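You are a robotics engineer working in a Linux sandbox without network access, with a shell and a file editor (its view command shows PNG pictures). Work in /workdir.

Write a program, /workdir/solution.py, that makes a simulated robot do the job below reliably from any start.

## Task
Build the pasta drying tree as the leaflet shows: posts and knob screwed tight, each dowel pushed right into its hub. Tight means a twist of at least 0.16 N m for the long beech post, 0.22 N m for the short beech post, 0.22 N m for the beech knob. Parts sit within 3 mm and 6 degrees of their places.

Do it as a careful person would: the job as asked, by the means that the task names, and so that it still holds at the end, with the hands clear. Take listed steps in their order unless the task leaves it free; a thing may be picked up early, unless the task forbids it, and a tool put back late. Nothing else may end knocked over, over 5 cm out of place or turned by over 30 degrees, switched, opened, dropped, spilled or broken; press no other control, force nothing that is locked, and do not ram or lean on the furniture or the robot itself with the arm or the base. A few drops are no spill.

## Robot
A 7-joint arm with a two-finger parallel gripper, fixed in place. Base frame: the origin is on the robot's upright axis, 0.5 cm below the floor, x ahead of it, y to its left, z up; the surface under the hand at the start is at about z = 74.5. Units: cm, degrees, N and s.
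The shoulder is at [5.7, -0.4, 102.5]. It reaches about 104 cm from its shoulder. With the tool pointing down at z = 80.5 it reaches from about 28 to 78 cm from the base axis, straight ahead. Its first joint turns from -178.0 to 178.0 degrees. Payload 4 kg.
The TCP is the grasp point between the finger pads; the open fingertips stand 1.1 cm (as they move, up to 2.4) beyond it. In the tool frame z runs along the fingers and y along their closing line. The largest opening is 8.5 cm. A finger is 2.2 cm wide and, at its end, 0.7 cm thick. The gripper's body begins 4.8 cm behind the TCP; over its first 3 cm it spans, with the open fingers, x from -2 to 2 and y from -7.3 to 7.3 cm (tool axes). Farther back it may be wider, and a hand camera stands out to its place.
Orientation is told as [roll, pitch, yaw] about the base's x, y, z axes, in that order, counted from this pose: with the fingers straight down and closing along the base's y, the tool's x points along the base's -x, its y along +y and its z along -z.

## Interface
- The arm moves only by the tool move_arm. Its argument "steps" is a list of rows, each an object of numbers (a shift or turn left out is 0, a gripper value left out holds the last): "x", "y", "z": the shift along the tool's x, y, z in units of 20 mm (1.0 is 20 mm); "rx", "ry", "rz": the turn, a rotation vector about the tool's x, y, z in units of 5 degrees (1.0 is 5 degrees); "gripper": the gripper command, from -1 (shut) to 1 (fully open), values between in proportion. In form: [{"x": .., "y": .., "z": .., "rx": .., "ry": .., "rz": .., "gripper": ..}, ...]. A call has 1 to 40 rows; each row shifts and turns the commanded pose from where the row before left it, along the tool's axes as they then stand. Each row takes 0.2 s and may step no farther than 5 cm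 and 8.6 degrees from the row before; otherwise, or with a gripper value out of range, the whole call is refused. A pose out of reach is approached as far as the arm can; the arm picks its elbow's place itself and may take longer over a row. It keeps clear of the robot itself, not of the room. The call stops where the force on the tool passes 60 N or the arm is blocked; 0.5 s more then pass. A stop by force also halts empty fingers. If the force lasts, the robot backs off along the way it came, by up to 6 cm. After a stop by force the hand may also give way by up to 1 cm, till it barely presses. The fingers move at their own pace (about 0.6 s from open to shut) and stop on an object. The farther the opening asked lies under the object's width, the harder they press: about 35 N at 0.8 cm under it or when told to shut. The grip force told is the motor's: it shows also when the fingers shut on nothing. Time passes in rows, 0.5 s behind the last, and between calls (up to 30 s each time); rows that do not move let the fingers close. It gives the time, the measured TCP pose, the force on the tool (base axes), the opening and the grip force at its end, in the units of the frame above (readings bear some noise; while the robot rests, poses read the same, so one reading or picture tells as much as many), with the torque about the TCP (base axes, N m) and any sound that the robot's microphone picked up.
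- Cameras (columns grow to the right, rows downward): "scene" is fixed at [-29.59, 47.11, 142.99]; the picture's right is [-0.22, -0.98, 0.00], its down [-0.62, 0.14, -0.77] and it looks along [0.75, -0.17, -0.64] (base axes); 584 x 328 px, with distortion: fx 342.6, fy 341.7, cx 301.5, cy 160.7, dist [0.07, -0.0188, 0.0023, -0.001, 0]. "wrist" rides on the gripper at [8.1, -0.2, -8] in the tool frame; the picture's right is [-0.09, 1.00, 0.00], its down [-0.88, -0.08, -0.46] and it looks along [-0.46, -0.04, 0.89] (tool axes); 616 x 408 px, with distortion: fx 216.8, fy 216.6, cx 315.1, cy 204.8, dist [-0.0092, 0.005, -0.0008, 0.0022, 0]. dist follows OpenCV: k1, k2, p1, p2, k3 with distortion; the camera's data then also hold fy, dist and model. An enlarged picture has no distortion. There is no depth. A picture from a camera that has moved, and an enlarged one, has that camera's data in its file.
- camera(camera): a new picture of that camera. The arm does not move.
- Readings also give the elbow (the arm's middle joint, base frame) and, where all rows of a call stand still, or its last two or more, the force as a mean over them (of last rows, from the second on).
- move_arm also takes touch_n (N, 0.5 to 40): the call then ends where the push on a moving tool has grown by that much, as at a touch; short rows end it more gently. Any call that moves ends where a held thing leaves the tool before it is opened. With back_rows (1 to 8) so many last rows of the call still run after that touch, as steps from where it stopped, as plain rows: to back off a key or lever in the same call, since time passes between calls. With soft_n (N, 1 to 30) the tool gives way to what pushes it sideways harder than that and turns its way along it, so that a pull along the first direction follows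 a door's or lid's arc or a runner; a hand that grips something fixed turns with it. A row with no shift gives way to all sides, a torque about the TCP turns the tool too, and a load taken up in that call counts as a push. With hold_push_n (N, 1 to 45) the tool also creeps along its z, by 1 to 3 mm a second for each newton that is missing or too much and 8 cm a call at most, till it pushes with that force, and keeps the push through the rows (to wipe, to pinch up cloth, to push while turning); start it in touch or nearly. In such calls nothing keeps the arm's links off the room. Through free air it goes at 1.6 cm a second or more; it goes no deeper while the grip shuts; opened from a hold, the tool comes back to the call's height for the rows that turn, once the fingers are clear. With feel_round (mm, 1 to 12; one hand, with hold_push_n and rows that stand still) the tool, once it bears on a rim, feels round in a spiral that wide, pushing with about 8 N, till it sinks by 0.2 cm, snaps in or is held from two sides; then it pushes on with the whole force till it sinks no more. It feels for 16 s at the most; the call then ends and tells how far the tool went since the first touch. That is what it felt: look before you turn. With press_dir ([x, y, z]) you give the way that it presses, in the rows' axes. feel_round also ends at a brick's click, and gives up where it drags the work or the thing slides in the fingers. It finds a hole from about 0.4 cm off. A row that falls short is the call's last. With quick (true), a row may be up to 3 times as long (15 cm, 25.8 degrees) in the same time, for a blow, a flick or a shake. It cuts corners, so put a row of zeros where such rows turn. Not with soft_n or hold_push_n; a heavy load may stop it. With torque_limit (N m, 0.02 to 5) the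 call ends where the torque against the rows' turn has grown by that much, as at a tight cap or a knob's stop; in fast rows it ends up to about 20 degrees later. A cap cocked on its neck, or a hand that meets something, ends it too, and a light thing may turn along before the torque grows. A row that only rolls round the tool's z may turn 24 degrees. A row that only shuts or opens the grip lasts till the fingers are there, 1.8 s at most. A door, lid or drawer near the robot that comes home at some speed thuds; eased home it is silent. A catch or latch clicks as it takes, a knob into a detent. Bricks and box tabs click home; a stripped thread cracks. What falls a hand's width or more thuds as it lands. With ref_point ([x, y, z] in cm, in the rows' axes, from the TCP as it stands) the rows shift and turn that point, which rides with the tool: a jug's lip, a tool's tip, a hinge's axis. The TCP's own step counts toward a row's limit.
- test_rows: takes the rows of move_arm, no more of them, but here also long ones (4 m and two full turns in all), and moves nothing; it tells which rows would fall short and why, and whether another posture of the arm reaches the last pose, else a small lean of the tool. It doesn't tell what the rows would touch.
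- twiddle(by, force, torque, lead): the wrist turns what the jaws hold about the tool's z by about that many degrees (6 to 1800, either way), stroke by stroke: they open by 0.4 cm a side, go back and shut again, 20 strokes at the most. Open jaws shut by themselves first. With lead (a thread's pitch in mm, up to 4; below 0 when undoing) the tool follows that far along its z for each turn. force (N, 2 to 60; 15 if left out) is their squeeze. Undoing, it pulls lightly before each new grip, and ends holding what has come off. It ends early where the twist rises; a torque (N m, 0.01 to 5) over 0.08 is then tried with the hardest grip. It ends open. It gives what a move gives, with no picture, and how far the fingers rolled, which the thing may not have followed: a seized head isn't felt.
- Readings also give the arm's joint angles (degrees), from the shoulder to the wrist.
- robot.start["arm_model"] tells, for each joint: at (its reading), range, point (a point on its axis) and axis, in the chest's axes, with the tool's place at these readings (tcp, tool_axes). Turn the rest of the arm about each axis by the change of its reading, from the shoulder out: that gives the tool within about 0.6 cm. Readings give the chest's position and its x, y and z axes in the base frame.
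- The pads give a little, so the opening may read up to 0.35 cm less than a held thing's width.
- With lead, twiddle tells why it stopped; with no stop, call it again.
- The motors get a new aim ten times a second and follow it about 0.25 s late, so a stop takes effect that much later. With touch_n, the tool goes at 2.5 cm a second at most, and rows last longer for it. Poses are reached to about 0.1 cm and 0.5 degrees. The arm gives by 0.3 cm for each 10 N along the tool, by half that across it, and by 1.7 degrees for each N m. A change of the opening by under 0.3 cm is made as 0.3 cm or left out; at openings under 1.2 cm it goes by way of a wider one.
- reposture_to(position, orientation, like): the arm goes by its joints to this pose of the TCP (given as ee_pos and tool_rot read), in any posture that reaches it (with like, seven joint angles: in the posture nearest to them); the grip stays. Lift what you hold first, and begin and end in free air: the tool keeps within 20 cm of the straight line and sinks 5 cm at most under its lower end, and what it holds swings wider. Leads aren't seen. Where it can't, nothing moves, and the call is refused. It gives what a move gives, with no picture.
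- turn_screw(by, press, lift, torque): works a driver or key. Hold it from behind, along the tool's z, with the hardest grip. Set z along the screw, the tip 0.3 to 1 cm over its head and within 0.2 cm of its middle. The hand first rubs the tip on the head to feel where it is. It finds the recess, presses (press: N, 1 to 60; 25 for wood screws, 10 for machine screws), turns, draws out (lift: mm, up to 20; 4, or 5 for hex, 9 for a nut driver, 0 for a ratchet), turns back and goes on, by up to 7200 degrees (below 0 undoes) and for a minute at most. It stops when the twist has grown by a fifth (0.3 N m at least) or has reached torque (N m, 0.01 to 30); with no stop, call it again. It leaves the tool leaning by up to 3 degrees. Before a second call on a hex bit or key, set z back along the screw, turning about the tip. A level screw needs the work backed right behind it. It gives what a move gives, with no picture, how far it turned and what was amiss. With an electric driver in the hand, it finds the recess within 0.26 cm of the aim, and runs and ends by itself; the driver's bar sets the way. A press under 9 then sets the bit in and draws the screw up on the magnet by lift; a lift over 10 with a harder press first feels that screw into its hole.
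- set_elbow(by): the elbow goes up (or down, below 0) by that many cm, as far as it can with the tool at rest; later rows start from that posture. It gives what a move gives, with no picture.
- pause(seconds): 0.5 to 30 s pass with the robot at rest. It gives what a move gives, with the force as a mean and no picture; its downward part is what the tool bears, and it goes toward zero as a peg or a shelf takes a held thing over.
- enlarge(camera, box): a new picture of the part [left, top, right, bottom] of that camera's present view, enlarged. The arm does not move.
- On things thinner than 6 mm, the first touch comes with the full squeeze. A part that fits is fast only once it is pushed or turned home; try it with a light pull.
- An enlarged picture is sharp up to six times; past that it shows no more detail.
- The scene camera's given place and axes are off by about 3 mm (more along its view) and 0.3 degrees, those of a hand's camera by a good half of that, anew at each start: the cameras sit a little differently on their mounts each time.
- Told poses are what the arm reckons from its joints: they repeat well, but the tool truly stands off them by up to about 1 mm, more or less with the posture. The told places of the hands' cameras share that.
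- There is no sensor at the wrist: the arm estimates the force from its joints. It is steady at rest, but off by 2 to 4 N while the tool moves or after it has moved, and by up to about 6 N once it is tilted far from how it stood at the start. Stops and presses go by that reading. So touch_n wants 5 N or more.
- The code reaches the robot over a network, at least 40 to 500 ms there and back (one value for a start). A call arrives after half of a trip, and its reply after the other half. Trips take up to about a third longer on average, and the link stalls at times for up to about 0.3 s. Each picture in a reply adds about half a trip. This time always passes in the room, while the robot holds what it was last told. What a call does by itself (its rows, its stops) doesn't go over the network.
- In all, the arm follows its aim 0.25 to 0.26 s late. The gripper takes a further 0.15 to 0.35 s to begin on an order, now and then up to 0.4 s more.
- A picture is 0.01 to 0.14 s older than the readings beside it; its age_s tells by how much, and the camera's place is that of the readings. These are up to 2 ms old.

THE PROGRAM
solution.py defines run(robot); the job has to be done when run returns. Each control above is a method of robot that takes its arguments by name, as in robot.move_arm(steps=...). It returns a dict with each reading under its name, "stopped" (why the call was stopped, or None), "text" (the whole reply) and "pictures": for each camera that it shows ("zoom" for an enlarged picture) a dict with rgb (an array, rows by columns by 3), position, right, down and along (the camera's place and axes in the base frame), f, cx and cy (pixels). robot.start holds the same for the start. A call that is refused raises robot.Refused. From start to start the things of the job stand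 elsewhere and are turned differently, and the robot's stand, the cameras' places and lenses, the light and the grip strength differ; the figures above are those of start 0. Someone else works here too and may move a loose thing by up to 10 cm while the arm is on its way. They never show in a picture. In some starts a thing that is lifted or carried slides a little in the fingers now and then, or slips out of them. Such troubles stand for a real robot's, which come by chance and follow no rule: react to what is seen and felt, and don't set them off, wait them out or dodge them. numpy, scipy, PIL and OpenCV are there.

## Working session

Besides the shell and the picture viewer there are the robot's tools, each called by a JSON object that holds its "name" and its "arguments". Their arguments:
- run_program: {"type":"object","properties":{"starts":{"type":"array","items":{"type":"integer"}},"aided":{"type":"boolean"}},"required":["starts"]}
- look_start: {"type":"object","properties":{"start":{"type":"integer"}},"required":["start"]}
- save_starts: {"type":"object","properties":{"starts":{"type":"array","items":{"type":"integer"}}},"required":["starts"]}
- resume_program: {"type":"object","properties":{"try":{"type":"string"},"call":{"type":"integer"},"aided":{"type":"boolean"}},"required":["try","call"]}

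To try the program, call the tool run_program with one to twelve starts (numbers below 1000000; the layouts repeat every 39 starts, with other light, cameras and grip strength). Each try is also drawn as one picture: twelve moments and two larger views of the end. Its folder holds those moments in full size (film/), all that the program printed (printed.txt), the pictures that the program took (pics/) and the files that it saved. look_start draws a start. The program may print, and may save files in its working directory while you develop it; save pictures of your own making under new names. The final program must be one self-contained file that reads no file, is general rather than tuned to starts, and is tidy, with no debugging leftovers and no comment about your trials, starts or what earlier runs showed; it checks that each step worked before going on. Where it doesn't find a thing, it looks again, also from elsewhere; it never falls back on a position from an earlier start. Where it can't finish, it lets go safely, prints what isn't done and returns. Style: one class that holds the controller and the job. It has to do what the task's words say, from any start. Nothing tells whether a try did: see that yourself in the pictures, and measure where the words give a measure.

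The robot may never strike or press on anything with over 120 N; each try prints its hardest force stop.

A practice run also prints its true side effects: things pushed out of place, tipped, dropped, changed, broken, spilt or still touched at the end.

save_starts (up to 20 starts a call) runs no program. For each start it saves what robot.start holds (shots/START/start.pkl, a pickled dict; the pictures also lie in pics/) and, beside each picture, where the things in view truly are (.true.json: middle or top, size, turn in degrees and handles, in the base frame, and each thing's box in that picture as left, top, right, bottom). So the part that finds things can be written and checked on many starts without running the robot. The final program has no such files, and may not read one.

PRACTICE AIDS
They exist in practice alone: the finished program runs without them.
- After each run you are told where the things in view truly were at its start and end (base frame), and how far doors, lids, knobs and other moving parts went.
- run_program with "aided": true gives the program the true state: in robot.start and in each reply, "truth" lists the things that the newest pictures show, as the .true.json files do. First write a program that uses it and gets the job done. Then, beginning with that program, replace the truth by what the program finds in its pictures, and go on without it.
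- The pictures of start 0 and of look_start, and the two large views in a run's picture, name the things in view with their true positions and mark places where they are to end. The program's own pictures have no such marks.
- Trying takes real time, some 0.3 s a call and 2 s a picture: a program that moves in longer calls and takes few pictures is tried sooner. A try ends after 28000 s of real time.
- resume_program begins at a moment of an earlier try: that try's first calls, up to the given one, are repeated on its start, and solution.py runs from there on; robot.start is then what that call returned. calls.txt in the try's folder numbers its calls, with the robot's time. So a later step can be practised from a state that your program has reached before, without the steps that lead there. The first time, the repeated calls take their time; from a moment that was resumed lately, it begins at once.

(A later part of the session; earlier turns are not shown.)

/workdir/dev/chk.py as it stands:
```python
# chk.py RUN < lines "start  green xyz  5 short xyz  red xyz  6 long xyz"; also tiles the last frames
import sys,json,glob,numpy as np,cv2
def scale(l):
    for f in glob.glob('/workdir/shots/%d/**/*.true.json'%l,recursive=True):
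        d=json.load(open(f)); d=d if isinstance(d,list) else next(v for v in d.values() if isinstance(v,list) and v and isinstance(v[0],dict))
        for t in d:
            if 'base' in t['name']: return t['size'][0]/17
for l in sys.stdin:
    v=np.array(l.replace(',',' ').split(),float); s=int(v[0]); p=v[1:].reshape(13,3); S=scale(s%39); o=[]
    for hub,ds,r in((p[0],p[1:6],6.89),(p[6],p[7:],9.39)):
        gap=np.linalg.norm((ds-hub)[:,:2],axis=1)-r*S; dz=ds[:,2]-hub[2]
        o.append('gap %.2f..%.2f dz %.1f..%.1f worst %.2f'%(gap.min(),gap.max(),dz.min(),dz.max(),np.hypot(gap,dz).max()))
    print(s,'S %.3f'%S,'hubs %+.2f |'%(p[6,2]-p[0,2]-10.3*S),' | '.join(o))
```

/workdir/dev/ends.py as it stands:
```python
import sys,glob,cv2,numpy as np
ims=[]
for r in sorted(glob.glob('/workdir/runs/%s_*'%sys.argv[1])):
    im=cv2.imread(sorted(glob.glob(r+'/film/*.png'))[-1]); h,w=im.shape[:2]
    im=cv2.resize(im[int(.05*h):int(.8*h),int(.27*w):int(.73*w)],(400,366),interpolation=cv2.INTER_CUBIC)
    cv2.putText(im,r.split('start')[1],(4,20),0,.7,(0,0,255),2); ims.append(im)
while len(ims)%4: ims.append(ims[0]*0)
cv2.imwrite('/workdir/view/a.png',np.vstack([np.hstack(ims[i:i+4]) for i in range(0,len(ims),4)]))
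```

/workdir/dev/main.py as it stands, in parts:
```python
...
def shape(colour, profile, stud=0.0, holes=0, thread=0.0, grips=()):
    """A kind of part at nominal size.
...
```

```bash
cd /workdir && python dev/chk.py <<'E'
2731 30.1 42.0 91.6 24.8 46.8 91.7 37.2 41.1 91.6 31.5 34.9 91.6 23.9 38.4 91.6 33.1 48.4 91.6 30.1 41.9 102.3 37.9 47.8 102.3 22.3 36.1 102.3 29.0 51.6 102.3 31.1 32.2 102.3 39.0 37.9 102.3 21.1 45.8 102.3
2773 42.9 30.3 89.4 48.4 26.7 89.4 40.6 36.4 89.4 36.3 29.9 89.3 41.2 23.9 89.3 48.0 34.4 89.4 42.8 30.3 99.1 47.4 38.0 99.1 38.2 22.7 99.1 51.7 30.0 99.0 33.9 30.4 99.1 38.5 38.1 99.2 47.1 22.5 99.1
2815 51.0 -2.4 88.9 52.2 4.3 88.9 54.1 -8.4 88.9 46.2 -7.1 88.9 45.1 0.8 88.9 57.7 -1.4 88.9 51.0 -2.4 99.0 59.5 1.1 98.9 42.6 -5.9 98.9 58.3 -7.9 98.9 43.7 3.1 98.9 49.8 -11.5 98.9 52.2 6.7 98.9
2857 46.4 24.4 90.3 44.7 31.2 90.3 51.6 19.9 90.3 43.6 18.0 90.3 39.4 24.9 90.3 52.3 28.0 90.3 46.3 24.4 100.7 55.8 25.0 100.6 36.9 23.8 100.7 50.5 33.0 100.7 42.0 16.0 100.7 51.5 16.5 100.6 41.1 32.4 100.8
2899 26.9 42.3 91.3 22.8 48.1 91.3 33.5 40.0 91.3 26.7 35.3 91.2 20.1 40.3 91.2 31.2 47.9 91.3 26.9 42.4 101.8 19.7 36.1 101.7 34.2 48.7 101.7 28.7 32.9 101.7 25.1 51.8 101.7 36.0 39.3 101.8 17.8 45.5 101.8
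2941 41.5 32.5 89.8 47.2 28.3 89.8 39.3 39.2 89.8 34.5 32.4 89.8 39.4 25.8 89.8 47.3 36.6 89.7 41.6 32.4 100.3 45.9 41.0 100.3 37.2 23.8 100.3 51.2 32.9 100.3 32.0 31.7 100.3 36.2 40.3 100.4 46.9 24.3 100.5
2983 49.4 6.6 88.3 53.2 11.8 88.3 49.5 0.0 88.3 43.2 4.4 88.3 45.5 11.8 88.3 55.6 4.7 88.3 49.3 6.6 98.0 57.7 3.6 98.0 40.9 9.5 98.0 56.1 12.4 98.0 42.6 0.8 98.0 51.0 -2.1 98.0 47.6 15.3 98.0
3025 44.0 32.0 91.2 39.3 37.7 91.2 51.1 29.9 91.2 44.3 24.6 91.2 37.0 29.4 91.2 48.1 38.2 91.1 43.9 32.0 102.3 53.4 35.4 102.1 34.4 28.5 102.2 42.1 22.1 102.2 45.8 41.9 102.3 51.6 25.4 102.2 36.1 38.4 102.3
3067 53.3 5.0 90.2 56.6 11.3 90.2 54.5 -2.0 90.2 47.0 1.8 90.2 48.4 10.1 90.2 60.3 3.8 90.2 53.3 4.9 100.8 62.8 3.2 100.7 43.8 6.7 100.7 59.6 12.3 100.7 47.0 -2.4 100.7 56.6 -4.2 100.7 50.0 14.0 100.8
3109 35.5 38.3 90.9 31.4 44.2 91.0 42.1 35.8 90.9 35.2 31.2 90.9 28.6 36.2 90.9 39.8 44.0 90.9 35.5 38.2 101.5 38.5 47.4 101.5 32.5 29.0 101.5 44.9 40.3 101.5 26.0 36.1 101.5 28.9 45.4 101.5 42.0 31.1 101.5
3151 52.1 -5.2 88.1 55.9 0.0 88.1 52.1 -11.6 88.1 46.1 -7.2 88.0 48.4 0.0 88.0 58.2 -7.2 88.0 52.1 -5.1 97.6 59.2 -10.1 97.5 44.9 -0.2 97.6 59.9 -1.4 97.6 44.2 -8.8 97.6 51.3 -13.8 97.6 52.8 3.5 97.6
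3193 52.4 -2.0 90.8 55.7 4.0 90.8 53.2 -8.8 90.9 46.2 -4.9 90.9 47.7 3.1 90.8 59.1 -3.3 90.8 52.3 -2.0 101.1 60.4 -6.6 101.0 44.2 2.6 101.0 60.4 2.7 101.0 44.3 -6.7 101.1 52.4 -11.3 101.0 52.3 7.4 100.9
E
python dev/ends.py 064; python -c "
import cv2;im=cv2.imread('view/a.png');cv2.imwrite('view/a.png',cv2.resize(im,None,fx=.75,fy=.75,interpolation=cv2.INTER_AREA))"
```

```text
2731 S 1.035 hubs +0.04 | gap -0.06..0.10 dz 0.0..0.1 worst 0.10 | gap -0.00..0.09 dz 0.0..0.0 worst 0.09
2773 S 0.947 hubs -0.05 | gap -0.01..0.10 dz -0.1..0.0 worst 0.14 | gap -0.01..0.08 dz -0.1..0.1 worst 0.10
2815 S 0.976 hubs +0.04 | gap -0.02..0.08 dz 0.0..0.0 worst 0.08 | gap -0.07..0.02 dz -0.1..-0.1 worst 0.12
2857 S 1.012 hubs -0.02 | gap -0.09..0.05 dz 0.0..0.0 worst 0.09 | gap -0.08..0.07 dz -0.1..0.1 worst 0.11
2899 S 1.024 hubs -0.04 | gap -0.06..0.05 dz -0.1..0.0 worst 0.11 | gap -0.04..0.06 dz -0.1..0.0 worst 0.12
2941 S 1.024 hubs -0.04 | gap -0.05..0.05 dz -0.1..0.0 worst 0.11 | gap -0.04..0.07 dz 0.0..0.2 worst 0.21
2983 S 0.947 hubs -0.05 | gap -0.08..0.08 dz 0.0..0.0 worst 0.08 | gap -0.03..0.04 dz 0.0..0.0 worst 0.04
3025 S 1.076 hubs +0.01 | gap -0.03..0.05 dz -0.1..0.0 worst 0.10 | gap -0.05..0.03 dz -0.2..0.0 worst 0.20
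3067 S 1.029 hubs -0.00 | gap -0.03..0.02 dz 0.0..0.0 worst 0.03 | gap -0.02..0.05 dz -0.1..0.0 worst 0.11
3109 S 1.029 hubs -0.00 | gap -0.04..0.12 dz 0.0..0.1 worst 0.14 | gap -0.04..0.10 dz 0.0..0.0 worst 0.10
3151 S 0.924 hubs -0.01 | gap -0.04..0.08 dz -0.1..0.0 worst 0.11 | gap -0.04..0.06 dz -0.1..0.0 worst 0.10
3193 S 0.994 hubs +0.06 | gap -0.02..0.09 dz 0.0..0.1 worst 0.10 | gap -0.06..0.07 dz -0.2..0.0 worst 0.21
```

View /workdir/view/a.png

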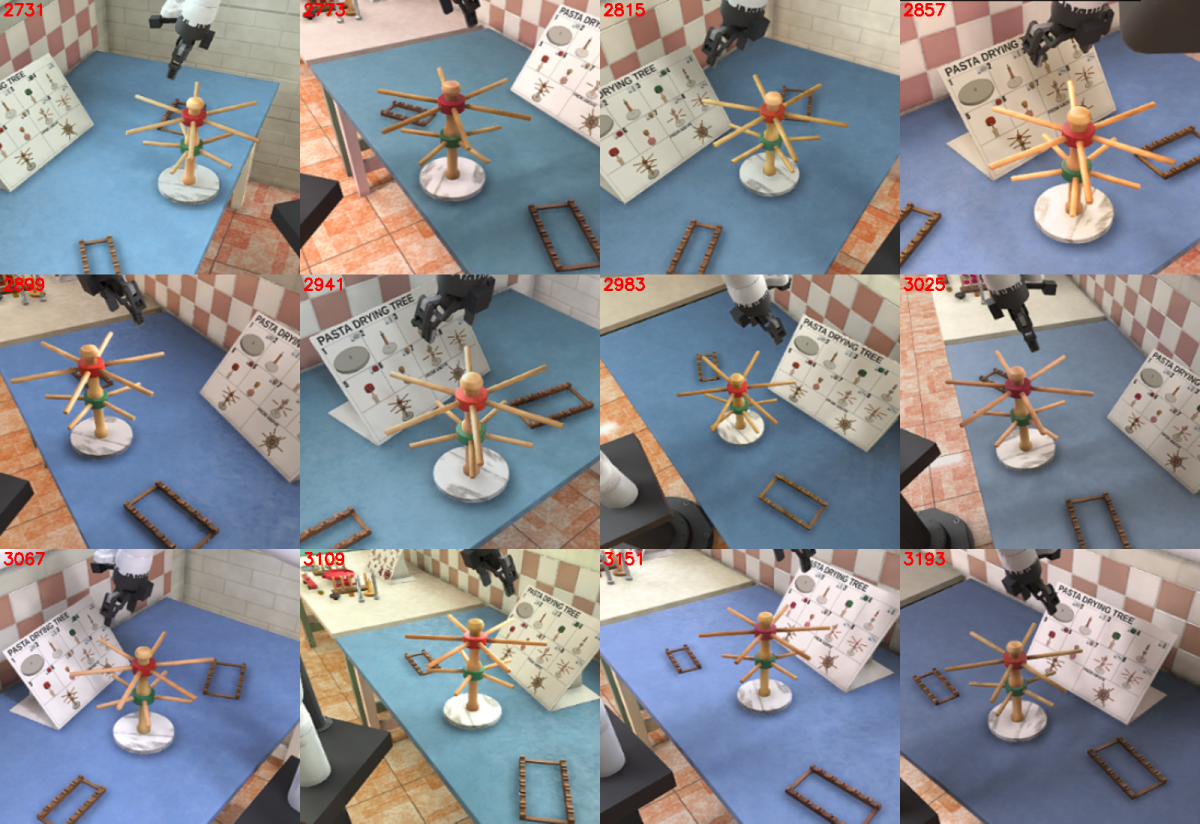

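```bash
cd /workdir && cmp dev/main_063.py solution.py; python -c "print([3900+39*i+l for i,l in enumerate((2,5,8,11,17,20,26,29,32,35,37,38))])"
```

```text
[3902, 3944, 3986, 4028, 4073, 4115, 4160, 4202, 4244, 4286, 4327, 4367]
```

{"name": "run_program", "arguments": {"starts": [3902,3944,3986,4028,4073,4115,4160,4202,4244,4286,4327,4367]}}

```text
start 3902: the program ran to its end; ended at 1963 s after 884 calls; force stops 0; side effects: none; picture: runs/065_start3902/film.png
truly, at the start (base frame, cm): marble base middle [52.2, 33.9, 76.5], turned -65.0 degrees; green hub middle [61.2, 23.7, 76.2], turned -149.0 degrees; short dowel middle [23.6, 60.3, 76.8], turned -76.0 degrees; short dowel middle [24.3, 57.5, 76.8], turned -76.0 degrees; short dowel middle [25.0, 54.8, 76.8], turned -76.0 degrees; short dowel middle [25.7, 51.7, 76.8], turned -76.0 degrees; short dowel middle [26.4, 49.0, 76.8], turned -76.0 degrees; red hub middle [55.4, 14.6, 76.2], turned -87.0 degrees; long dowel middle [75.9, 15.7, 76.8], turned -71.0 degrees; long dowel middle [76.8, 12.9, 76.8], turned -71.0 degrees; long dowel middle [77.8, 10.1, 76.8], turned -71.0 degrees; long dowel middle [78.8, 7.3, 76.8], turned -71.0 degrees; long dowel middle [79.8, 4.5, 76.8], turned -71.0 degrees; long dowel middle [80.8, 1.7, 76.8], turned -71.0 degrees; long beech post middle [65.5, 42.9, 76.6], turned -46.0 degrees; short beech post middle [46.7, 57.6, 76.6], turned 172.0 degrees
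truly, at the end (base frame, cm): marble base middle [45.2, 27.6, 76.5], turned -122.0 degrees; green hub middle [45.3, 27.6, 89.9], turned 169.0 degrees; short dowel middle [44.4, 34.0, 89.9], turned 7.0 degrees; short dowel middle [49.5, 22.9, 89.8], turned -139.0 degrees; short dowel middle [42.1, 22.1, 89.8], turned 151.0 degrees; short dowel middle [38.9, 28.8, 89.8], turned 79.0 degrees; short dowel middle [51.0, 30.3, 89.9], turned -65.0 degrees; red hub middle [45.2, 27.6, 99.4], turned -113.0 degrees; long dowel middle [53.8, 28.6, 99.4], turned -83.0 degrees; long dowel middle [36.5, 26.6, 99.3], turned 96.0 degrees; long dowel middle [48.7, 35.6, 99.4], turned -24.0 degrees; long dowel middle [41.7, 19.6, 99.3], turned 156.0 degrees; long dowel middle [50.4, 20.6, 99.4], turned -143.0 degrees; long dowel middle [40.0, 34.6, 99.5], turned 36.0 degrees; long beech post middle [45.2, 27.6, 84.5], turned -138.0 degrees; short beech post middle [45.2, 27.6, 96.4], turned -136.0 degrees
The tree is built.

start 3944: the program ran to its end; ended at 2003 s after 805 calls; force stops 0; side effects: none; picture: runs/065_start3944/film.png
truly, at the start (base frame, cm): marble base middle [52.0, -4.9, 75.7], turned -88.0 degrees; green hub middle [42.7, -15.9, 75.4], turned -150.0 degrees; short dowel middle [48.7, 37.5, 75.9], turned -77.0 degrees; short dowel middle [49.5, 34.3, 75.9], turned -77.0 degrees; short dowel middle [50.2, 31.3, 75.9], turned -77.0 degrees; short dowel middle [50.9, 28.4, 75.9], turned -77.0 degrees; short dowel middle [51.6, 25.4, 75.9], turned -77.0 degrees; red hub middle [30.7, 13.4, 75.4], turned 98.0 degrees; long dowel middle [37.5, -32.7, 75.9], turned -102.0 degrees; long dowel middle [36.8, -35.7, 75.9], turned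 -102.0 degrees; long dowel middle [36.2, -38.7, 75.9], turned -102.0 degrees; long dowel middle [35.5, -41.7, 75.9], turned -102.0 degrees; long dowel middle [34.9, -44.7, 75.9], turned -102.0 degrees; long dowel middle [34.2, -47.9, 75.9], turned -102.0 degrees; long beech post middle [53.6, -24.5, 75.7], turned -20.0 degrees; short beech post middle [52.6, 10.8, 75.7], turned -19.0 degrees
truly, at the end (base frame, cm): marble base middle [46.8, -2.0, 75.7], turned -130.0 degrees; green hub middle [46.9, -2.0, 89.5], turned -138.0 degrees; short dowel middle [48.2, 4.5, 89.5], turned -12.0 degrees; short dowel middle [49.5, -8.1, 89.5], turned -157.0 degrees; short dowel middle [41.9, -6.4, 89.5], turned 131.0 degrees; short dowel middle [41.1, 1.3, 89.4], turned 60.0 degrees; short dowel middle [53.4, -1.4, 89.5], turned -85.0 degrees; red hub middle [46.9, -2.0, 99.4], turned 20.0 degrees; long dowel middle [55.4, 1.1, 99.3], turned -70.0 degrees; long dowel middle [38.4, -5.0, 99.4], turned 110.0 degrees; long dowel middle [53.8, -7.8, 99.3], turned -130.0 degrees; long dowel middle [39.9, 3.8, 99.4], turned 50.0 degrees; long dowel middle [48.4, 6.9, 99.3], turned -10.0 degrees; long dowel middle [45.2, -10.9, 99.3], turned 169.0 degrees; long beech post middle [46.8, -2.0, 84.0], turned 179.0 degrees; short beech post middle [46.8, -2.0, 96.2], turned 106.0 degrees
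Trouble: the knob is not where it was.
Trouble: the knob is not where it was.
The tree is built.

start 3986: the program ran to its end; ended at 1642 s after 633 calls; force stops 0; side effects: none; picture: runs/065_start3986/film.png
truly, at the start (base frame, cm): marble base middle [40.1, 34.6, 75.1], turned 41.0 degrees; green hub middle [52.2, 24.5, 74.8], turned 20.0 degrees; short dowel middle [10.9, 58.4, 75.4], turned -13.0 degrees; short dowel middle [14.3, 57.6, 75.4], turned -13.0 degrees; short dowel middle [17.2, 56.9, 75.4], turned -13.0 degrees; short dowel middle [20.6, 56.1, 75.4], turned -13.0 degrees; short dowel middle [23.5, 55.4, 75.4], turned -13.0 degrees; red hub middle [30.3, 49.6, 74.8], turned 67.0 degrees; long dowel middle [70.9, 24.1, 75.4], turned -64.0 degrees; long dowel middle [72.3, 21.2, 75.4], turned -64.0 degrees; long dowel middle [73.7, 18.3, 75.4], turned -64.0 degrees; long dowel middle [75.1, 15.4, 75.4], turned -64.0 degrees; long dowel middle [76.5, 12.4, 75.4], turned -64.0 degrees; long dowel middle [77.9, 9.5, 75.4], turned -64.0 degrees; long beech post middle [51.3, 53.8, 75.2], turned -31.0 degrees; short beech post middle [61.1, 41.3, 75.2], turned -52.0 degrees
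truly, at the end (base frame, cm): marble base middle [40.1, 34.1, 75.1], turned 24.0 degrees; green hub middle [40.0, 34.1, 89.7], turned 19.0 degrees; short dowel middle [44.3, 28.5, 89.7], turned -142.0 degrees; short dowel middle [39.9, 41.1, 89.7], turned 1.0 degrees; short dowel middle [33.3, 36.2, 89.7], turned 72.0 degrees; short dowel middle [36.0, 28.4, 89.7], turned 145.0 degrees; short dowel middle [46.7, 36.3, 89.7], turned -72.0 degrees; red hub middle [40.1, 34.1, 100.1], turned 25.0 degrees; long dowel middle [48.8, 38.0, 100.1], turned -66.0 degrees; long dowel middle [31.4, 30.2, 100.1], turned 114.0 degrees; long dowel middle [41.0, 43.6, 100.1], turned -5.0 degrees; long dowel middle [39.1, 24.6, 100.1], turned 174.0 degrees; long dowel middle [47.8, 28.5, 100.1], turned -126.0 degrees; long dowel middle [32.4, 39.7, 100.2], turned 54.0 degrees; long beech post middle [40.1, 34.1, 83.9], turned -116.0 degrees; short beech post middle [40.1, 34.1, 96.9], turned -119.0 degrees
The tree is built.

start 4028: the program ran to its end; ended at 809 s after 265 calls; force stops 0; side effects: none; picture: runs/065_start4028/film.png
truly, at the start (base frame, cm): marble base middle [51.8, 45.8, 75.7], turned -122.0 degrees; green hub middle [29.8, 30.7, 75.4], turned -88.0 degrees; short dowel middle [18.1, 77.3, 76.0], turned -65.0 degrees; short dowel middle [19.4, 74.6, 76.0], turned -65.0 degrees; short dowel middle [20.8, 71.4, 76.0], turned -65.0 degrees; short dowel middle [22.2, 68.5, 76.0], turned -65.0 degrees; short dowel middle [23.5, 65.8, 76.0], turned -65.0 degrees; red hub middle [26.5, 38.5, 75.4], turned 14.0 degrees; long dowel middle [61.5, 21.7, 76.0], turned -53.0 degrees; long dowel middle [63.6, 19.0, 76.0], turned -53.0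 degrees; long dowel middle [65.6, 16.4, 76.0], turned -53.0 degrees; long dowel middle [67.5, 13.8, 76.0], turned -53.0 degrees; long dowel middle [69.5, 11.3, 76.0], turned -53.0 degrees; long dowel middle [71.4, 8.7, 76.0], turned -53.0 degrees; long beech post middle [39.0, 62.0, 75.8], turned 76.0 degrees; short beech post middle [54.5, 27.9, 75.8], turned -74.0 degrees
truly, at the end (base frame, cm): marble base middle [32.9, 39.5, 75.7], turned -120.0 degrees; green hub middle [32.9, 39.6, 90.3], turned -103.0 degrees; short dowel middle [18.1, 77.3, 76.0], turned -65.0 degrees; short dowel middle [19.4, 74.6, 76.0], turned -65.0 degrees; short dowel middle [20.8, 71.4, 76.0], turned -65.0 degrees; short dowel middle [22.2, 68.5, 76.0], turned -65.0 degrees; short dowel middle [23.5, 65.8, 76.0], turned -65.0 degrees; red hub middle [32.8, 39.5, 100.7], turned -6.0 degrees; long dowel middle [61.5, 21.7, 76.0], turned -53.0 degrees; long dowel middle [63.6, 19.0, 76.0], turned -53.0 degrees; long dowel middle [65.6, 16.4, 76.0], turned -53.0 degrees; long dowel middle [67.5, 13.8, 76.0], turned -53.0 degrees; long dowel middle [69.5, 11.3, 76.0], turned -53.0 degrees; long dowel middle [71.4, 8.7, 76.0], turned -53.0 degrees; long beech post middle [32.9, 39.5, 84.5], turned -50.0 degrees; short beech post middle [32.9, 39.5, 97.4], turned -66.0 degrees
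Trouble: the knob slipped out of the fingers.
Trouble: the knob looks wrong from close by.
Trouble: the knob is not where it was.
Trouble: the arm was stopped on its way.
Trouble: the arm was stopped on its way.
Trouble: the arm was stopped on its way.
Not done: mount the knob, push in short dowel 1, push in short dowel 2, push in short dowel 3, push in short dowel 4, push in short dowel 5, push in long dowel 1, push in long dowel 2, push in long dowel 3, push in long dowel 4, push in long dowel 5, push in long dowel 6.

start 4073: the program ran to its end; ended at 1971 s after 711 calls; force stops 0; side effects: none; picture: runs/065_start4073/film.png
truly, at the start (base frame, cm): marble base middle [48.5, 45.0, 74.9], turned -75.0 degrees; green hub middle [33.0, 39.5, 74.5], turned 179.0 degrees; short dowel middle [25.9, 74.1, 75.2], turned -64.0 degrees; short dowel middle [27.5, 70.8, 75.2], turned -64.0 degrees; short dowel middle [28.9, 68.0, 75.2], turned -64.0 degrees; short dowel middle [30.4, 64.9, 75.2], turned -64.0 degrees; short dowel middle [32.0, 61.6, 75.2], turned -64.0 degrees; red hub middle [37.1, 31.6, 74.5], turned 66.0 degrees; long dowel middle [67.6, 17.4, 75.2], turned -48.0 degrees; long dowel middle [69.8, 14.9, 75.2], turned -48.0 degrees; long dowel middle [72.1, 12.3, 75.2], turned -48.0 degrees; long dowel middle [74.4, 9.8, 75.2], turned -48.0 degrees; long dowel middle [76.7, 7.3, 75.2], turned -48.0 degrees; long dowel middle [79.0, 4.7, 75.2], turned -48.0 degrees; long beech post middle [65.2, 34.5, 75.0], turned 125.0 degrees; short beech post middle [39.7, 58.6, 74.9], turned -145.0 degrees
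truly, at the end (base frame, cm): marble base middle [45.0, 27.7, 74.9], turned -95.0 degrees; green hub middle [45.0, 27.7, 90.3], turned 157.0 degrees; short dowel middle [48.7, 21.3, 90.3], turned 30.0 degrees; short dowel middle [45.7, 35.1, 90.3], turned 173.0 degrees; short dowel middle [38.2, 30.7, 90.2], turned -114.0 degrees; short dowel middle [40.1, 22.2, 90.2], turned 139.0 degrees; short dowel middle [52.2, 29.4, 90.2], turned -77.0 degrees; red hub middle [45.0, 27.7, 101.3], turned 9.0 degrees; long dowel middle [54.9, 29.3, 101.2], turned -81.0 degrees; long dowel middle [35.1, 26.1, 101.2], turned 99.0 degrees; long dowel middle [48.6, 37.1, 101.2], turned -21.0 degrees; long dowel middle [41.5, 18.3, 101.2], turned 160.0 degrees; long dowel middle [51.4, 19.9, 101.3], turned -141.0 degrees; long dowel middle [38.6, 35.4, 101.3], turned 40.0 degrees; long beech post middle [45.0, 27.7, 84.1], turned 51.0 degrees; short beech post middle [45.0, 27.7, 97.8], turned -127.0 degrees
The tree is built.

start 4115: the program ran to its end; ended at 1857 s after 693 calls; force stops 0; side effects: none; picture: runs/065_start4115/film.png
truly, at the start (base frame, cm): marble base middle [50.4, -5.4, 75.8], turned -104.0 degrees; green hub middle [40.9, -28.2, 75.5], turned -70.0 degrees; short dowel middle [57.6, 35.0, 76.1], turned -91.0 degrees; short dowel middle [57.6, 31.9, 76.1], turned -91.0 degrees; short dowel middle [57.5, 28.8, 76.1], turned -91.0 degrees; short dowel middle [57.5, 25.7, 76.1], turned -91.0 degrees; short dowel middle [57.4, 22.6, 76.1], turned -91.0 degrees; red hub middle [36.8, 8.9, 75.5], turned 57.0 degrees; long dowel middle [53.6, -34.5, 76.1], turned -83.0 degrees; long dowel middle [54.0, -37.6, 76.1], turned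 -83.0 degrees; long dowel middle [54.4, -40.7, 76.1], turned -83.0 degrees; long dowel middle [54.8, -43.7, 76.1], turned -83.0 degrees; long dowel middle [55.2, -46.8, 76.1], turned -83.0 degrees; long dowel middle [55.5, -49.7, 76.1], turned -83.0 degrees; long beech post middle [56.3, -21.5, 75.9], turned -12.0 degrees; short beech post middle [59.7, 9.1, 75.9], turned 112.0 degrees
truly, at the end (base frame, cm): marble base middle [50.5, -4.8, 75.8], turned -169.0 degrees; green hub middle [50.5, -4.8, 89.8], turned -97.0 degrees; short dowel middle [55.0, 0.1, 89.8], turned -43.0 degrees; short dowel middle [49.7, -11.5, 89.8], turned 173.0 degrees; short dowel middle [43.9, -6.1, 89.8], turned 100.0 degrees; short dowel middle [47.2, 1.0, 89.8], turned 30.0 degrees; short dowel middle [56.5, -7.7, 89.8], turned -116.0 degrees; red hub middle [50.5, -4.8, 99.7], turned -28.0 degrees; long dowel middle [58.5, -9.2, 99.7], turned -119.0 degrees; long dowel middle [42.5, -0.4, 99.7], turned 61.0 degrees; long dowel middle [58.3, -0.1, 99.7], turned -59.0 degrees; long dowel middle [42.7, -9.5, 99.7], turned 121.0 degrees; long dowel middle [50.6, -13.9, 99.7], turned -179.0 degrees; long dowel middle [50.3, 4.3, 99.8], turned 1.0 degrees; long beech post middle [50.5, -4.8, 84.2], turned 91.0 degrees; short beech post middle [50.5, -4.8, 96.6], turned 99.0 degrees
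The tree is built.

start 4160: the program ran to its end; ended at 1820 s after 658 calls; force stops 0; side effects: none; picture: runs/065_start4160/film.png
truly, at the start (base frame, cm): marble base middle [49.1, 35.7, 74.8], turned 147.0 degrees; green hub middle [60.8, 19.2, 74.5], turned -51.0 degrees; short dowel middle [31.4, 71.3, 75.1], turned -51.0 degrees; short dowel middle [33.4, 68.8, 75.1], turned -51.0 degrees; short dowel middle [35.5, 66.2, 75.1], turned -51.0 degrees; short dowel middle [37.6, 63.7, 75.1], turned -51.0 degrees; short dowel middle [39.6, 61.1, 75.1], turned -51.0 degrees; red hub middle [33.5, 31.1, 74.5], turned 39.0 degrees; long dowel middle [65.6, 7.2, 75.1], turned -71.0 degrees; long dowel middle [66.7, 4.1, 75.1], turned -71.0 degrees; long dowel middle [67.7, 1.0, 75.1], turned -71.0 degrees; long dowel middle [68.8, -2.1, 75.1], turned -71.0 degrees; long dowel middle [69.8, -5.2, 75.1], turned -71.0 degrees; long dowel middle [70.9, -8.3, 75.1], turned -71.0 degrees; long beech post middle [50.5, 55.8, 74.8], turned 156.0 degrees; short beech post middle [66.3, 43.6, 74.8], turned 40.0 degrees
truly, at the end (base frame, cm): marble base middle [43.2, 30.6, 74.8], turned 133.0 degrees; green hub middle [43.1, 30.5, 89.6], turned -46.0 degrees; short dowel middle [42.2, 37.5, 89.6], turned -172.0 degrees; short dowel middle [48.1, 25.4, 89.6], turned 44.0 degrees; short dowel middle [39.8, 24.2, 89.6], turned -28.0 degrees; short dowel middle [36.2, 31.7, 89.6], turned -99.0 degrees; short dowel middle [49.6, 33.6, 89.6], turned 116.0 degrees; red hub middle [43.2, 30.5, 100.2], turned 19.0 degrees; long dowel middle [52.3, 33.6, 100.0], turned -71.0 degrees; long dowel middle [34.0, 27.5, 100.1], turned 108.0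 degrees; long dowel middle [45.0, 40.0, 100.1], turned -11.0 degrees; long dowel middle [41.2, 21.0, 100.1], turned 168.0 degrees; long dowel middle [50.3, 24.0, 100.1], turned -132.0 degrees; long dowel middle [35.9, 36.9, 100.2], turned 49.0 degrees; long beech post middle [43.2, 30.6, 83.7], turned -89.0 degrees; short beech post middle [43.2, 30.6, 96.8], turned -100.0 degrees
The tree is built.

start 4202: the program ran to its end; ended at 1791 s after 639 calls; force stops 0; side effects: none; picture: runs/065_start4202/film.png
truly, at the start (base frame, cm): marble base middle [56.1, 3.1, 75.8], turned 99.0 degrees; green hub middle [37.3, 14.5, 75.5], turned 152.0 degrees; short dowel middle [64.8, 42.3, 76.1], turned -101.0 degrees; short dowel middle [64.2, 39.2, 76.1], turned -101.0 degrees; short dowel middle [63.4, 35.6, 76.1], turned -101.0 degrees; short dowel middle [62.8, 32.2, 76.1], turned -101.0 degrees; short dowel middle [62.1, 29.0, 76.1], turned -101.0 degrees; red hub middle [35.4, -15.5, 75.5], turned 73.0 degrees; long dowel middle [41.7, -25.9, 76.1], turned -96.0 degrees; long dowel middle [41.3, -29.4, 76.1], turned -96.0 degrees; long dowel middle [40.9, -32.8, 76.1], turned -96.0 degrees; long dowel middle [40.5, -36.2, 76.1], turned -96.0 degrees; long dowel middle [40.2, -39.6, 76.1], turned -96.0 degrees; long dowel middle [39.8, -43.1, 76.1], turned -96.0 degrees; long beech post middle [54.6, 19.6, 75.9], turned -20.0 degrees; short beech post middle [52.0, -18.7, 75.9], turned -150.0 degrees
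truly, at the end (base frame, cm): marble base middle [52.9, 5.2, 75.8], turned 73.0 degrees; green hub middle [52.9, 5.2, 91.3], turned 101.0 degrees; short dowel middle [51.4, 12.5, 91.3], turned -168.0 degrees; short dowel middle [49.8, -1.6, 91.3], turned -24.0 degrees; short dowel middle [58.4, 0.2, 91.3], turned -133.0 degrees; short dowel middle [59.4, 8.8, 91.3], turned -61.0 degrees; short dowel middle [45.5, 6.0, 91.3], turned 84.0 degrees; red hub middle [52.9, 5.2, 102.4], turned 39.0 degrees; long dowel middle [62.3, 1.6, 102.3], turned -111.0 degrees; long dowel middle [43.4, 8.9, 102.3], turned 69.0 degrees; long dowel middle [60.7, 11.6, 102.4], turned -51.0 degrees; long dowel middle [44.9, -1.1, 102.4], turned 129.0 degrees; long dowel middle [54.3, -4.8, 102.4], turned -172.0 degrees; long dowel middle [51.4, 15.2, 102.5], turned 9.0 degrees; long beech post middle [52.9, 5.2, 85.1], turned 14.0 degrees; short beech post middle [52.9, 5.2, 98.9], turned -170.0 degrees
The tree is built.

start 4244: the program ran to its end; ended at 1804 s after 679 calls; force stops 0; side effects: none; picture: runs/065_start4244/film.png
truly, at the start (base frame, cm): marble base middle [40.8, -3.5, 75.4], turned -165.0 degrees; green hub middle [40.2, -24.1, 75.0], turned -69.0 degrees; short dowel middle [45.0, 36.2, 75.7], turned -116.0 degrees; short dowel middle [43.5, 33.1, 75.7], turned -116.0 degrees; short dowel middle [42.1, 30.1, 75.7], turned -116.0 degrees; short dowel middle [40.6, 27.1, 75.7], turned -116.0 degrees; short dowel middle [39.1, 24.0, 75.7], turned -116.0 degrees; red hub middle [47.7, 14.2, 75.0], turned -132.0 degrees; long dowel middle [54.0, -34.8, 75.7], turned -103.0 degrees; long dowel middle [53.3, -38.1, 75.7], turned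 -103.0 degrees; long dowel middle [52.6, -41.4, 75.7], turned -103.0 degrees; long dowel middle [51.8, -44.9, 75.7], turned -103.0 degrees; long dowel middle [51.0, -48.2, 75.7], turned -103.0 degrees; long dowel middle [50.3, -51.5, 75.7], turned -103.0 degrees; long beech post middle [56.9, -4.0, 75.4], turned 99.0 degrees; short beech post middle [53.9, -27.9, 75.4], turned -53.0 degrees
truly, at the end (base frame, cm): marble base middle [43.8, -10.1, 75.4], turned -164.0 degrees; green hub middle [43.7, -10.1, 90.5], turned -17.0 degrees; short dowel middle [43.8, -17.4, 90.5], turned -180.0 degrees; short dowel middle [47.9, -4.1, 90.5], turned -35.0 degrees; short dowel middle [39.4, -4.3, 90.5], turned 37.0 degrees; short dowel middle [36.8, -12.4, 90.5], turned 108.0 degrees; short dowel middle [50.7, -12.3, 90.5], turned -107.0 degrees; red hub middle [43.7, -10.1, 101.4], turned -165.0 degrees; long dowel middle [50.7, -17.0, 101.3], turned -135.0 degrees; long dowel middle [36.6, -3.1, 101.3], turned 46.0 degrees; long dowel middle [53.3, -7.6, 101.4], turned -75.0 degrees; long dowel middle [34.1, -12.6, 101.3], turned 105.0 degrees; long dowel middle [41.1, -19.6, 101.3], turned 164.0 degrees; long dowel middle [46.3, -0.5, 101.4], turned -15.0 degrees; long beech post middle [43.8, -10.1, 84.5], turned -12.0 degrees; short beech post middle [43.8, -10.1, 98.0], turned 165.0 degrees
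Trouble: the long post is not where it was.
The tree is built.

start 4286: the program ran to its end; ended at 1732 s after 689 calls; force stops 0; side effects: none; picture: runs/065_start4286/film.png
truly, at the start (base frame, cm): marble base middle [49.5, 36.8, 76.2], turned -137.0 degrees; green hub middle [45.4, 18.2, 75.9], turned 74.0 degrees; short dowel middle [14.3, 67.0, 76.5], turned -66.0 degrees; short dowel middle [15.6, 64.0, 76.5], turned -66.0 degrees; short dowel middle [17.0, 60.9, 76.5], turned -66.0 degrees; short dowel middle [18.3, 57.9, 76.5], turned -66.0 degrees; short dowel middle [19.5, 55.0, 76.5], turned -66.0 degrees; red hub middle [24.3, 36.4, 75.9], turned 159.0 degrees; long dowel middle [63.9, 16.1, 76.5], turned -46.0 degrees; long dowel middle [66.3, 13.8, 76.5], turned -46.0 degrees; long dowel middle [68.6, 11.4, 76.5], turned -46.0 degrees; long dowel middle [70.9, 9.0, 76.5], turned -46.0 degrees; long dowel middle [73.2, 6.6, 76.5], turned -46.0 degrees; long dowel middle [75.6, 4.2, 76.5], turned -46.0 degrees; long beech post middle [34.3, 62.0, 76.3], turned 136.0 degrees; short beech post middle [58.5, 19.1, 76.3], turned -6.0 degrees
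truly, at the end (base frame, cm): marble base middle [41.6, 33.6, 76.2], turned 173.0 degrees; green hub middle [41.6, 33.5, 91.2], turned 33.0 degrees; short dowel middle [39.7, 40.5, 91.2], turned -164.0 degrees; short dowel middle [47.2, 29.0, 91.2], turned -130.0 degrees; short dowel middle [39.0, 26.9, 91.2], turned 158.0 degrees; short dowel middle [34.5, 34.0, 91.2], turned 86.0 degrees; short dowel middle [47.7, 37.4, 91.2], turned -58.0 degrees; red hub middle [41.6, 33.6, 101.9], turned 83.0 degrees; long dowel middle [50.6, 37.3, 101.9], turned -68.0 degrees; long dowel middle [32.5, 29.9, 101.8], turned 112.0 degrees; long dowel middle [42.9, 43.3, 101.8], turned -8.0 degrees; long dowel middle [40.2, 23.9, 101.9], turned 172.0 degrees; long dowel middle [49.3, 27.6, 101.8], turned -128.0 degrees; long dowel middle [33.8, 39.6, 102.0], turned 52.0 degrees; long beech post middle [41.6, 33.6, 85.2], turned -81.0 degrees; short beech post middle [41.6, 33.6, 98.5], turned -107.0 degrees
Trouble: the red hub is not where it was.
The tree is built.

start 4327: the program ran to its end; ended at 1976 s after 816 calls; force stops 0; side effects: none; picture: runs/065_start4327/film.png
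truly, at the start (base frame, cm): marble base middle [48.6, 34.7, 76.5], turned -33.0 degrees; green hub middle [42.2, 12.4, 76.2], turned 142.0 degrees; short dowel middle [30.4, 65.5, 76.7], turned -37.0 degrees; short dowel middle [32.8, 63.7, 76.7], turned -37.0 degrees; short dowel middle [35.2, 61.8, 76.7], turned -37.0 degrees; short dowel middle [37.6, 60.0, 76.7], turned -37.0 degrees; short dowel middle [40.0, 58.2, 76.7], turned -37.0 degrees; red hub middle [25.1, 42.4, 76.2], turned -174.0 degrees; long dowel middle [70.9, 13.2, 76.7], turned -13.0 degrees; long dowel middle [73.8, 12.5, 76.7], turned -13.0 degrees; long dowel middle [76.8, 11.8, 76.7], turned -13.0 degrees; long dowel middle [79.7, 11.1, 76.7], turned -13.0 degrees; long dowel middle [82.7, 10.4, 76.7], turned -13.0 degrees; long dowel middle [85.7, 9.7, 76.7], turned -13.0 degrees; long beech post middle [43.6, 51.4, 76.5], turned 55.0 degrees; short beech post middle [65.1, 23.6, 76.5], turned 151.0 degrees
truly, at the end (base frame, cm): marble base middle [42.7, 31.2, 76.5], turned -89.0 degrees; green hub middle [42.7, 31.2, 90.2], turned 121.0 degrees; short dowel middle [39.4, 36.8, 90.2], turned -149.0 degrees; short dowel middle [48.7, 28.6, 90.2], turned 66.0 degrees; short dowel middle [42.1, 24.7, 90.1], turned -5.0 degrees; short dowel middle [36.3, 29.7, 90.1], turned 104.0 degrees; short dowel middle [47.1, 36.1, 90.2], turned -42.0 degrees; red hub middle [42.8, 31.2, 99.9], turned 123.0 degrees; long dowel middle [46.9, 39.1, 99.9], turned -28.0 degrees; long dowel middle [38.5, 23.3, 99.9], turned 152.0 degrees; long dowel middle [51.7, 31.6, 99.8], turned -88.0 degrees; long dowel middle [33.8, 30.7, 99.9], turned 93.0 degrees; long dowel middle [37.9, 38.7, 99.9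], turned 33.0 degrees; long dowel middle [47.5, 23.6, 99.9], turned -148.0 degrees; long beech post middle [42.7, 31.2, 84.7], turned 83.0 degrees; short beech post middle [42.7, 31.2, 96.9], turned -115.0 degrees
The tree is built.

start 4367: the program ran to its end; ended at 1633 s after 627 calls; force stops 0; side effects: none; picture: runs/065_start4367/film.png
truly, at the start (base frame, cm): marble base middle [41.3, 39.5, 76.7], turned 37.0 degrees; green hub middle [30.0, 23.4, 76.4], turned -94.0 degrees; short dowel middle [10.5, 64.0, 76.9], turned -61.0 degrees; short dowel middle [12.1, 61.2, 76.9], turned -61.0 degrees; short dowel middle [13.6, 58.4, 76.9], turned -61.0 degrees; short dowel middle [15.1, 55.6, 76.9], turned -61.0 degrees; short dowel middle [16.7, 52.8, 76.9], turned -61.0 degrees; red hub middle [20.3, 40.7, 76.4], turned 135.0 degrees; long dowel middle [64.3, 20.6, 76.9], turned -58.0 degrees; long dowel middle [66.0, 17.9, 76.9], turned -58.0 degrees; long dowel middle [67.6, 15.2, 76.9], turned -58.0 degrees; long dowel middle [69.3, 12.5, 76.9], turned -58.0 degrees; long dowel middle [71.0, 9.7, 76.9], turned -58.0 degrees; long dowel middle [72.7, 7.0, 76.9], turned -58.0 degrees; long beech post middle [30.8, 55.1, 76.7], turned -121.0 degrees; short beech post middle [68.6, 35.2, 76.7], turned -9.0 degrees
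truly, at the end (base frame, cm): marble base middle [38.1, 36.1, 76.7], turned 11.0 degrees; green hub middle [38.2, 36.2, 91.1], turned -111.0 degrees; short dowel middle [36.4, 42.8, 91.1], turned 15.0 degrees; short dowel middle [43.5, 31.7, 91.0], turned -130.0 degrees; short dowel middle [35.6, 29.7, 91.0], turned 158.0 degrees; short dowel middle [31.3, 36.5, 91.0], turned 87.0 degrees; short dowel middle [44.0, 39.9, 91.1], turned -57.0 degrees; red hub middle [38.2, 36.1, 101.3], turned 84.0 degrees; long dowel middle [46.8, 39.8, 101.2], turned -67.0 degrees; long dowel middle [29.5, 32.4, 101.3], turned 113.0 degrees; long dowel middle [39.2, 45.4, 101.3], turned -7.0 degrees; long dowel middle [37.1, 26.7, 101.3], turned 173.0 degrees; long dowel middle [45.7, 30.4, 101.3], turned -127.0 degrees; long dowel middle [30.6, 41.6, 101.5], turned 54.0 degrees; long beech post middle [38.1, 36.1, 85.3], turned 30.0 degrees; short beech post middle [38.1, 36.1, 98.1], turned 5.0 degrees
The tree is built.
```

```bash
cd /workdir && python dev/chk.py <<'E' | awk '{print $1,$5,$12,$19}' | tr '\n' ';'
3902 45.3 27.6 89.9 44.4 34.0 89.9 49.5 22.9 89.8 42.1 22.1 89.8 38.9 28.8 89.8 51.0 30.3 89.9 45.2 27.6 99.4 53.8 28.6 99.4 36.5 26.6 99.3 48.7 35.6 99.4 41.7 19.6 99.3 50.4 20.6 99.4 40.0 34.6 99.5
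3944 46.9 -2.0 89.5 48.2 4.5 89.5 49.5 -8.1 89.5 41.9 -6.4 89.5 41.1 1.3 89.4 53.4 -1.4 89.5 46.9 -2.0 99.4 55.4 1.1 99.3 38.4 -5.0 99.4 53.8 -7.8 99.3 39.9 3.8 99.4 48.4 6.9 99.3 45.2 -10.9 99.3
3986 40.0 34.1 89.7 44.3 28.5 89.7 39.9 41.1 89.7 33.3 36.2 89.7 36.0 28.4 89.7 46.7 36.3 89.7 40.1 34.1 100.1 48.8 38.0 100.1 31.4 30.2 100.1 41.0 43.6 100.1 39.1 24.6 100.1 47.8 28.5 100.1 32.4 39.7 100.2
4073 45.0 27.7 90.3 48.7 21.3 90.3 45.7 35.1 90.3 38.2 30.7 90.2 40.1 22.2 90.2 52.2 29.4 90.2 45.0 27.7 101.3 54.9 29.3 101.2 35.1 26.1 101.2 48.6 37.1 101.2 41.5 18.3 101.2 51.4 19.9 101.3 38.6 35.4 101.3
4115 50.5 -4.8 89.8 55.0 0.1 89.8 49.7 -11.5 89.8 43.9 -6.1 89.8 47.2 1.0 89.8 56.5 -7.7 89.8 50.5 -4.8 99.7 58.5 -9.2 99.7 42.5 -0.4 99.7 58.3 -0.1 99.7 42.7 -9.5 99.7 50.6 -13.9 99.7 50.3 4.3 99.8
4160 43.1 30.5 89.6 42.2 37.5 89.6 48.1 25.4 89.6 39.8 24.2 89.6 36.2 31.7 89.6 49.6 33.6 89.6 43.2 30.5 100.2 52.3 33.6 100.0 34.0 27.5 100.1 45.0 40.0 100.1 41.2 21.0 100.1 50.3 24.0 100.1 35.9 36.9 100.2
4202 52.9 5.2 91.3 51.4 12.5 91.3 49.8 -1.6 91.3 58.4 0.2 91.3 59.4 8.8 91.3 45.5 6.0 91.3 52.9 5.2 102.4 62.3 1.6 102.3 43.4 8.9 102.3 60.7 11.6 102.4 44.9 -1.1 102.4 54.3 -4.8 102.4 51.4 15.2 102.5
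4244 43.7 -10.1 90.5 43.8 -17.4 90.5 47.9 -4.1 90.5 39.4 -4.3 90.5 36.8 -12.4 90.5 50.7 -12.3 90.5 43.7 -10.1 101.4 50.7 -17.0 101.3 36.6 -3.1 101.3 53.3 -7.6 101.4 34.1 -12.6 101.3 41.1 -19.6 101.3 46.3 -0.5 101.4
4286 41.6 33.5 91.2 39.7 40.5 91.2 47.2 29.0 91.2 39.0 26.9 91.2 34.5 34.0 91.2 47.7 37.4 91.2 41.6 33.6 101.9 50.6 37.3 101.9 32.5 29.9 101.8 42.9 43.3 101.8 40.2 23.9 101.9 49.3 27.6 101.8 33.8 39.6 102.0
4327 42.7 31.2 90.2 39.4 36.8 90.2 48.7 28.6 90.2 42.1 24.7 90.1 36.3 29.7 90.1 47.1 36.1 90.2 42.8 31.2 99.9 46.9 39.1 99.9 38.5 23.3 99.9 51.7 31.6 99.8 33.8 30.7 99.9 37.9 38.7 99.9 47.5 23.6 99.9
4367 38.2 36.2 91.1 36.4 42.8 91.1 43.5 31.7 91.0 35.6 29.7 91.0 31.3 36.5 91.0 44.0 39.9 91.1 38.2 36.1 101.3 46.8 39.8 101.2 29.5 32.4 101.3 39.2 45.4 101.3 37.1 26.7 101.3 45.7 30.4 101.3 30.6 41.6 101.5
E
echo; tail -75 runs/065_start4028/calls.txt | awk '{printf "%s:%s:%s ",$1,int($2),substr($4,1,4)}'; ls runs/065_start4028/pics | grep png | tail -22 | tr '\n' ' '
```

```text
3902 -0.07 0.15 0.10;3944 +0.02 0.12 0.12;3986 -0.02 0.09 0.10;4073 -0.03 0.11 0.10;4115 -0.10 0.06 0.10;4160 -0.00 0.11 0.21;4202 +0.01 0.06 0.13;4244 +0.05 0.08 0.13;4286 -0.02 0.08 0.12;4327 -0.05 0.11 0.12;4367 -0.10 0.15 0.20;
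191:651:move 192:652:move 193:652:enla 194:657:move 195:657:enla 196:659:move 197:661:move 198:664:move 199:665:enla 200:667:move 201:669:move 202:670:move 203:672:move 204:674:move 205:675:move 206:679:move 207:680:enla 208:681:set_ 209:683:move 210:684:enla 211:686:move 212:686:enla 213:689:move 214:689:enla 215:692:move 216:692:enla 217:708:move 218:708:enla 219:710:move 220:714:move 221:714:enla 222:717:move 223:717:enla 224:720:move 225:720:enla 226:723:move 227:724:enla 228:727:move 229:727:enla 230:745:move 231:746:move 232:746:enla 233:748:move 234:750:move 235:754:move 236:754:enla 237:756:move 238:759:move 239:766:move 240:769:move 241:770:move 242:772:move 243:774:set_ 244:780:move 245:781:move 246:781:enla 247:783:move 248:788:move 249:788:enla 250:790:move 251:790:enla 252:793:move 253:793:enla 254:797:move 255:797:enla 256:798:set_ 257:800:move 258:801:move 259:802:set_ 260:802:move 261:803:move 262:804:set_ 263:805:move 264:806:set_ 265:809:move 222_zoom.png 230_zoom.png 233_zoom.png 237_zoom.png 245_zoom.png 248_zoom.png 250_zoom.png 252_zoom.png 255_zoom.png 257_zoom.png 260_zoom.png 262_zoom.png 264_zoom.png 266_zoom.png 268_zoom.png 272_zoom.png 276_zoom.png 286_zoom.png 290_zoom.png 292_zoom.png 294_zoom.png 296_zoom.png 
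```

View /workdir/runs/065_start4028/film.png

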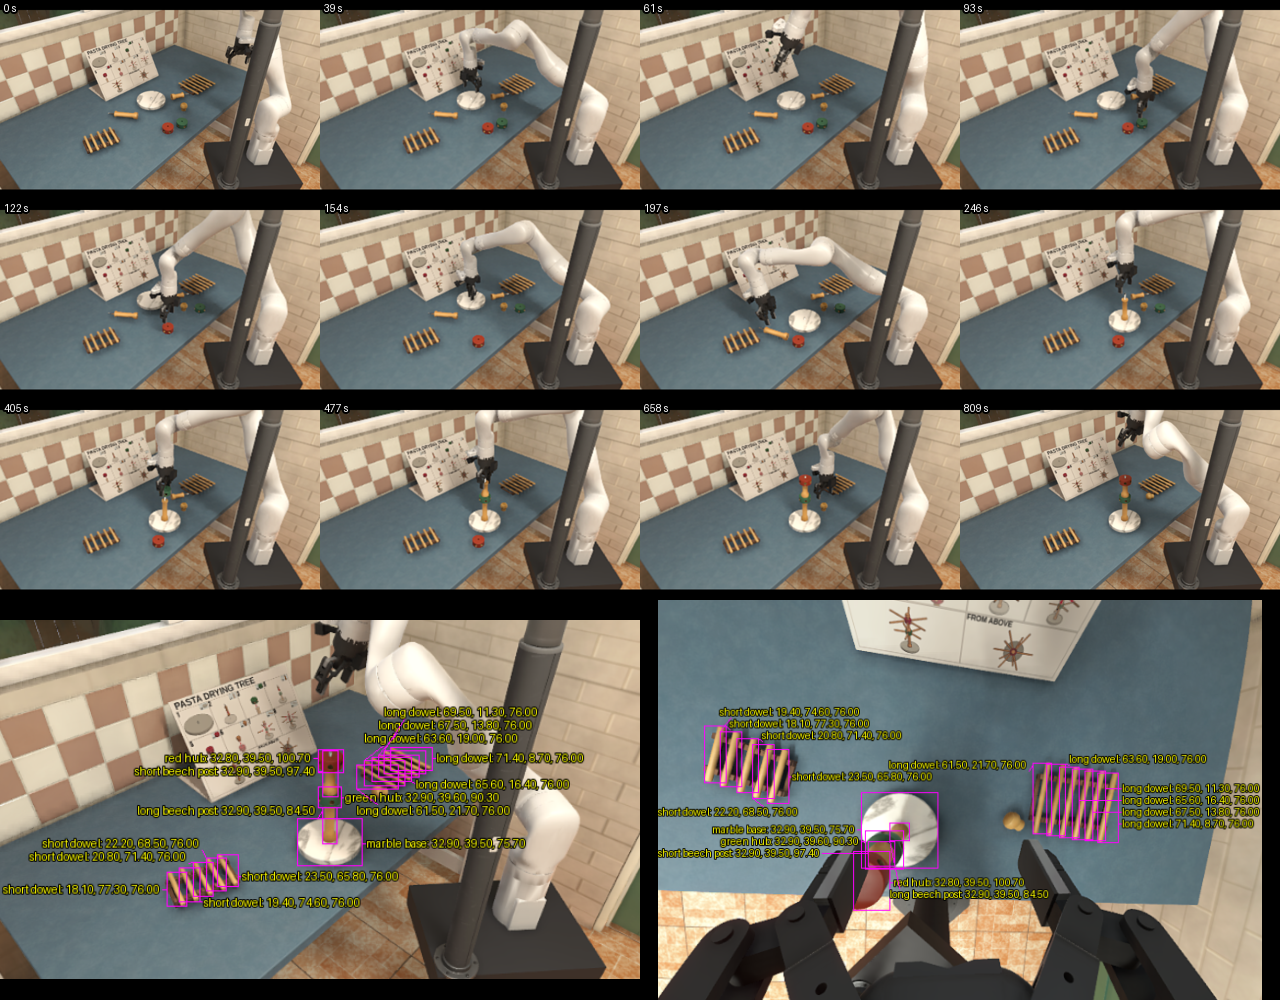

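```bash
cd /workdir && python - <<'E'
import cv2,numpy as np
ims=[]
for n in (230,237,255,268,272,276):
    im=cv2.imread('runs/065_start4028/pics/%d_zoom.png'%n);k=250/im.shape[0];im=cv2.resize(im,None,fx=k,fy=k,interpolation=cv2.INTER_AREA)[:249];cv2.putText(im,str(n),(3,18),0,.6,(0,255,255),1);ims.append(im)
cv2.imwrite('view/a.png',np.hstack(ims))
E
cat > solution.py <<'E'
def run(robot):
    s=robot.start
    print(s['text'][:900])
    r=robot.set_elbow(by=20); print(r['joint angles'],r['elbow'],r['text'][:200])
E
```

```text
(no output)
```

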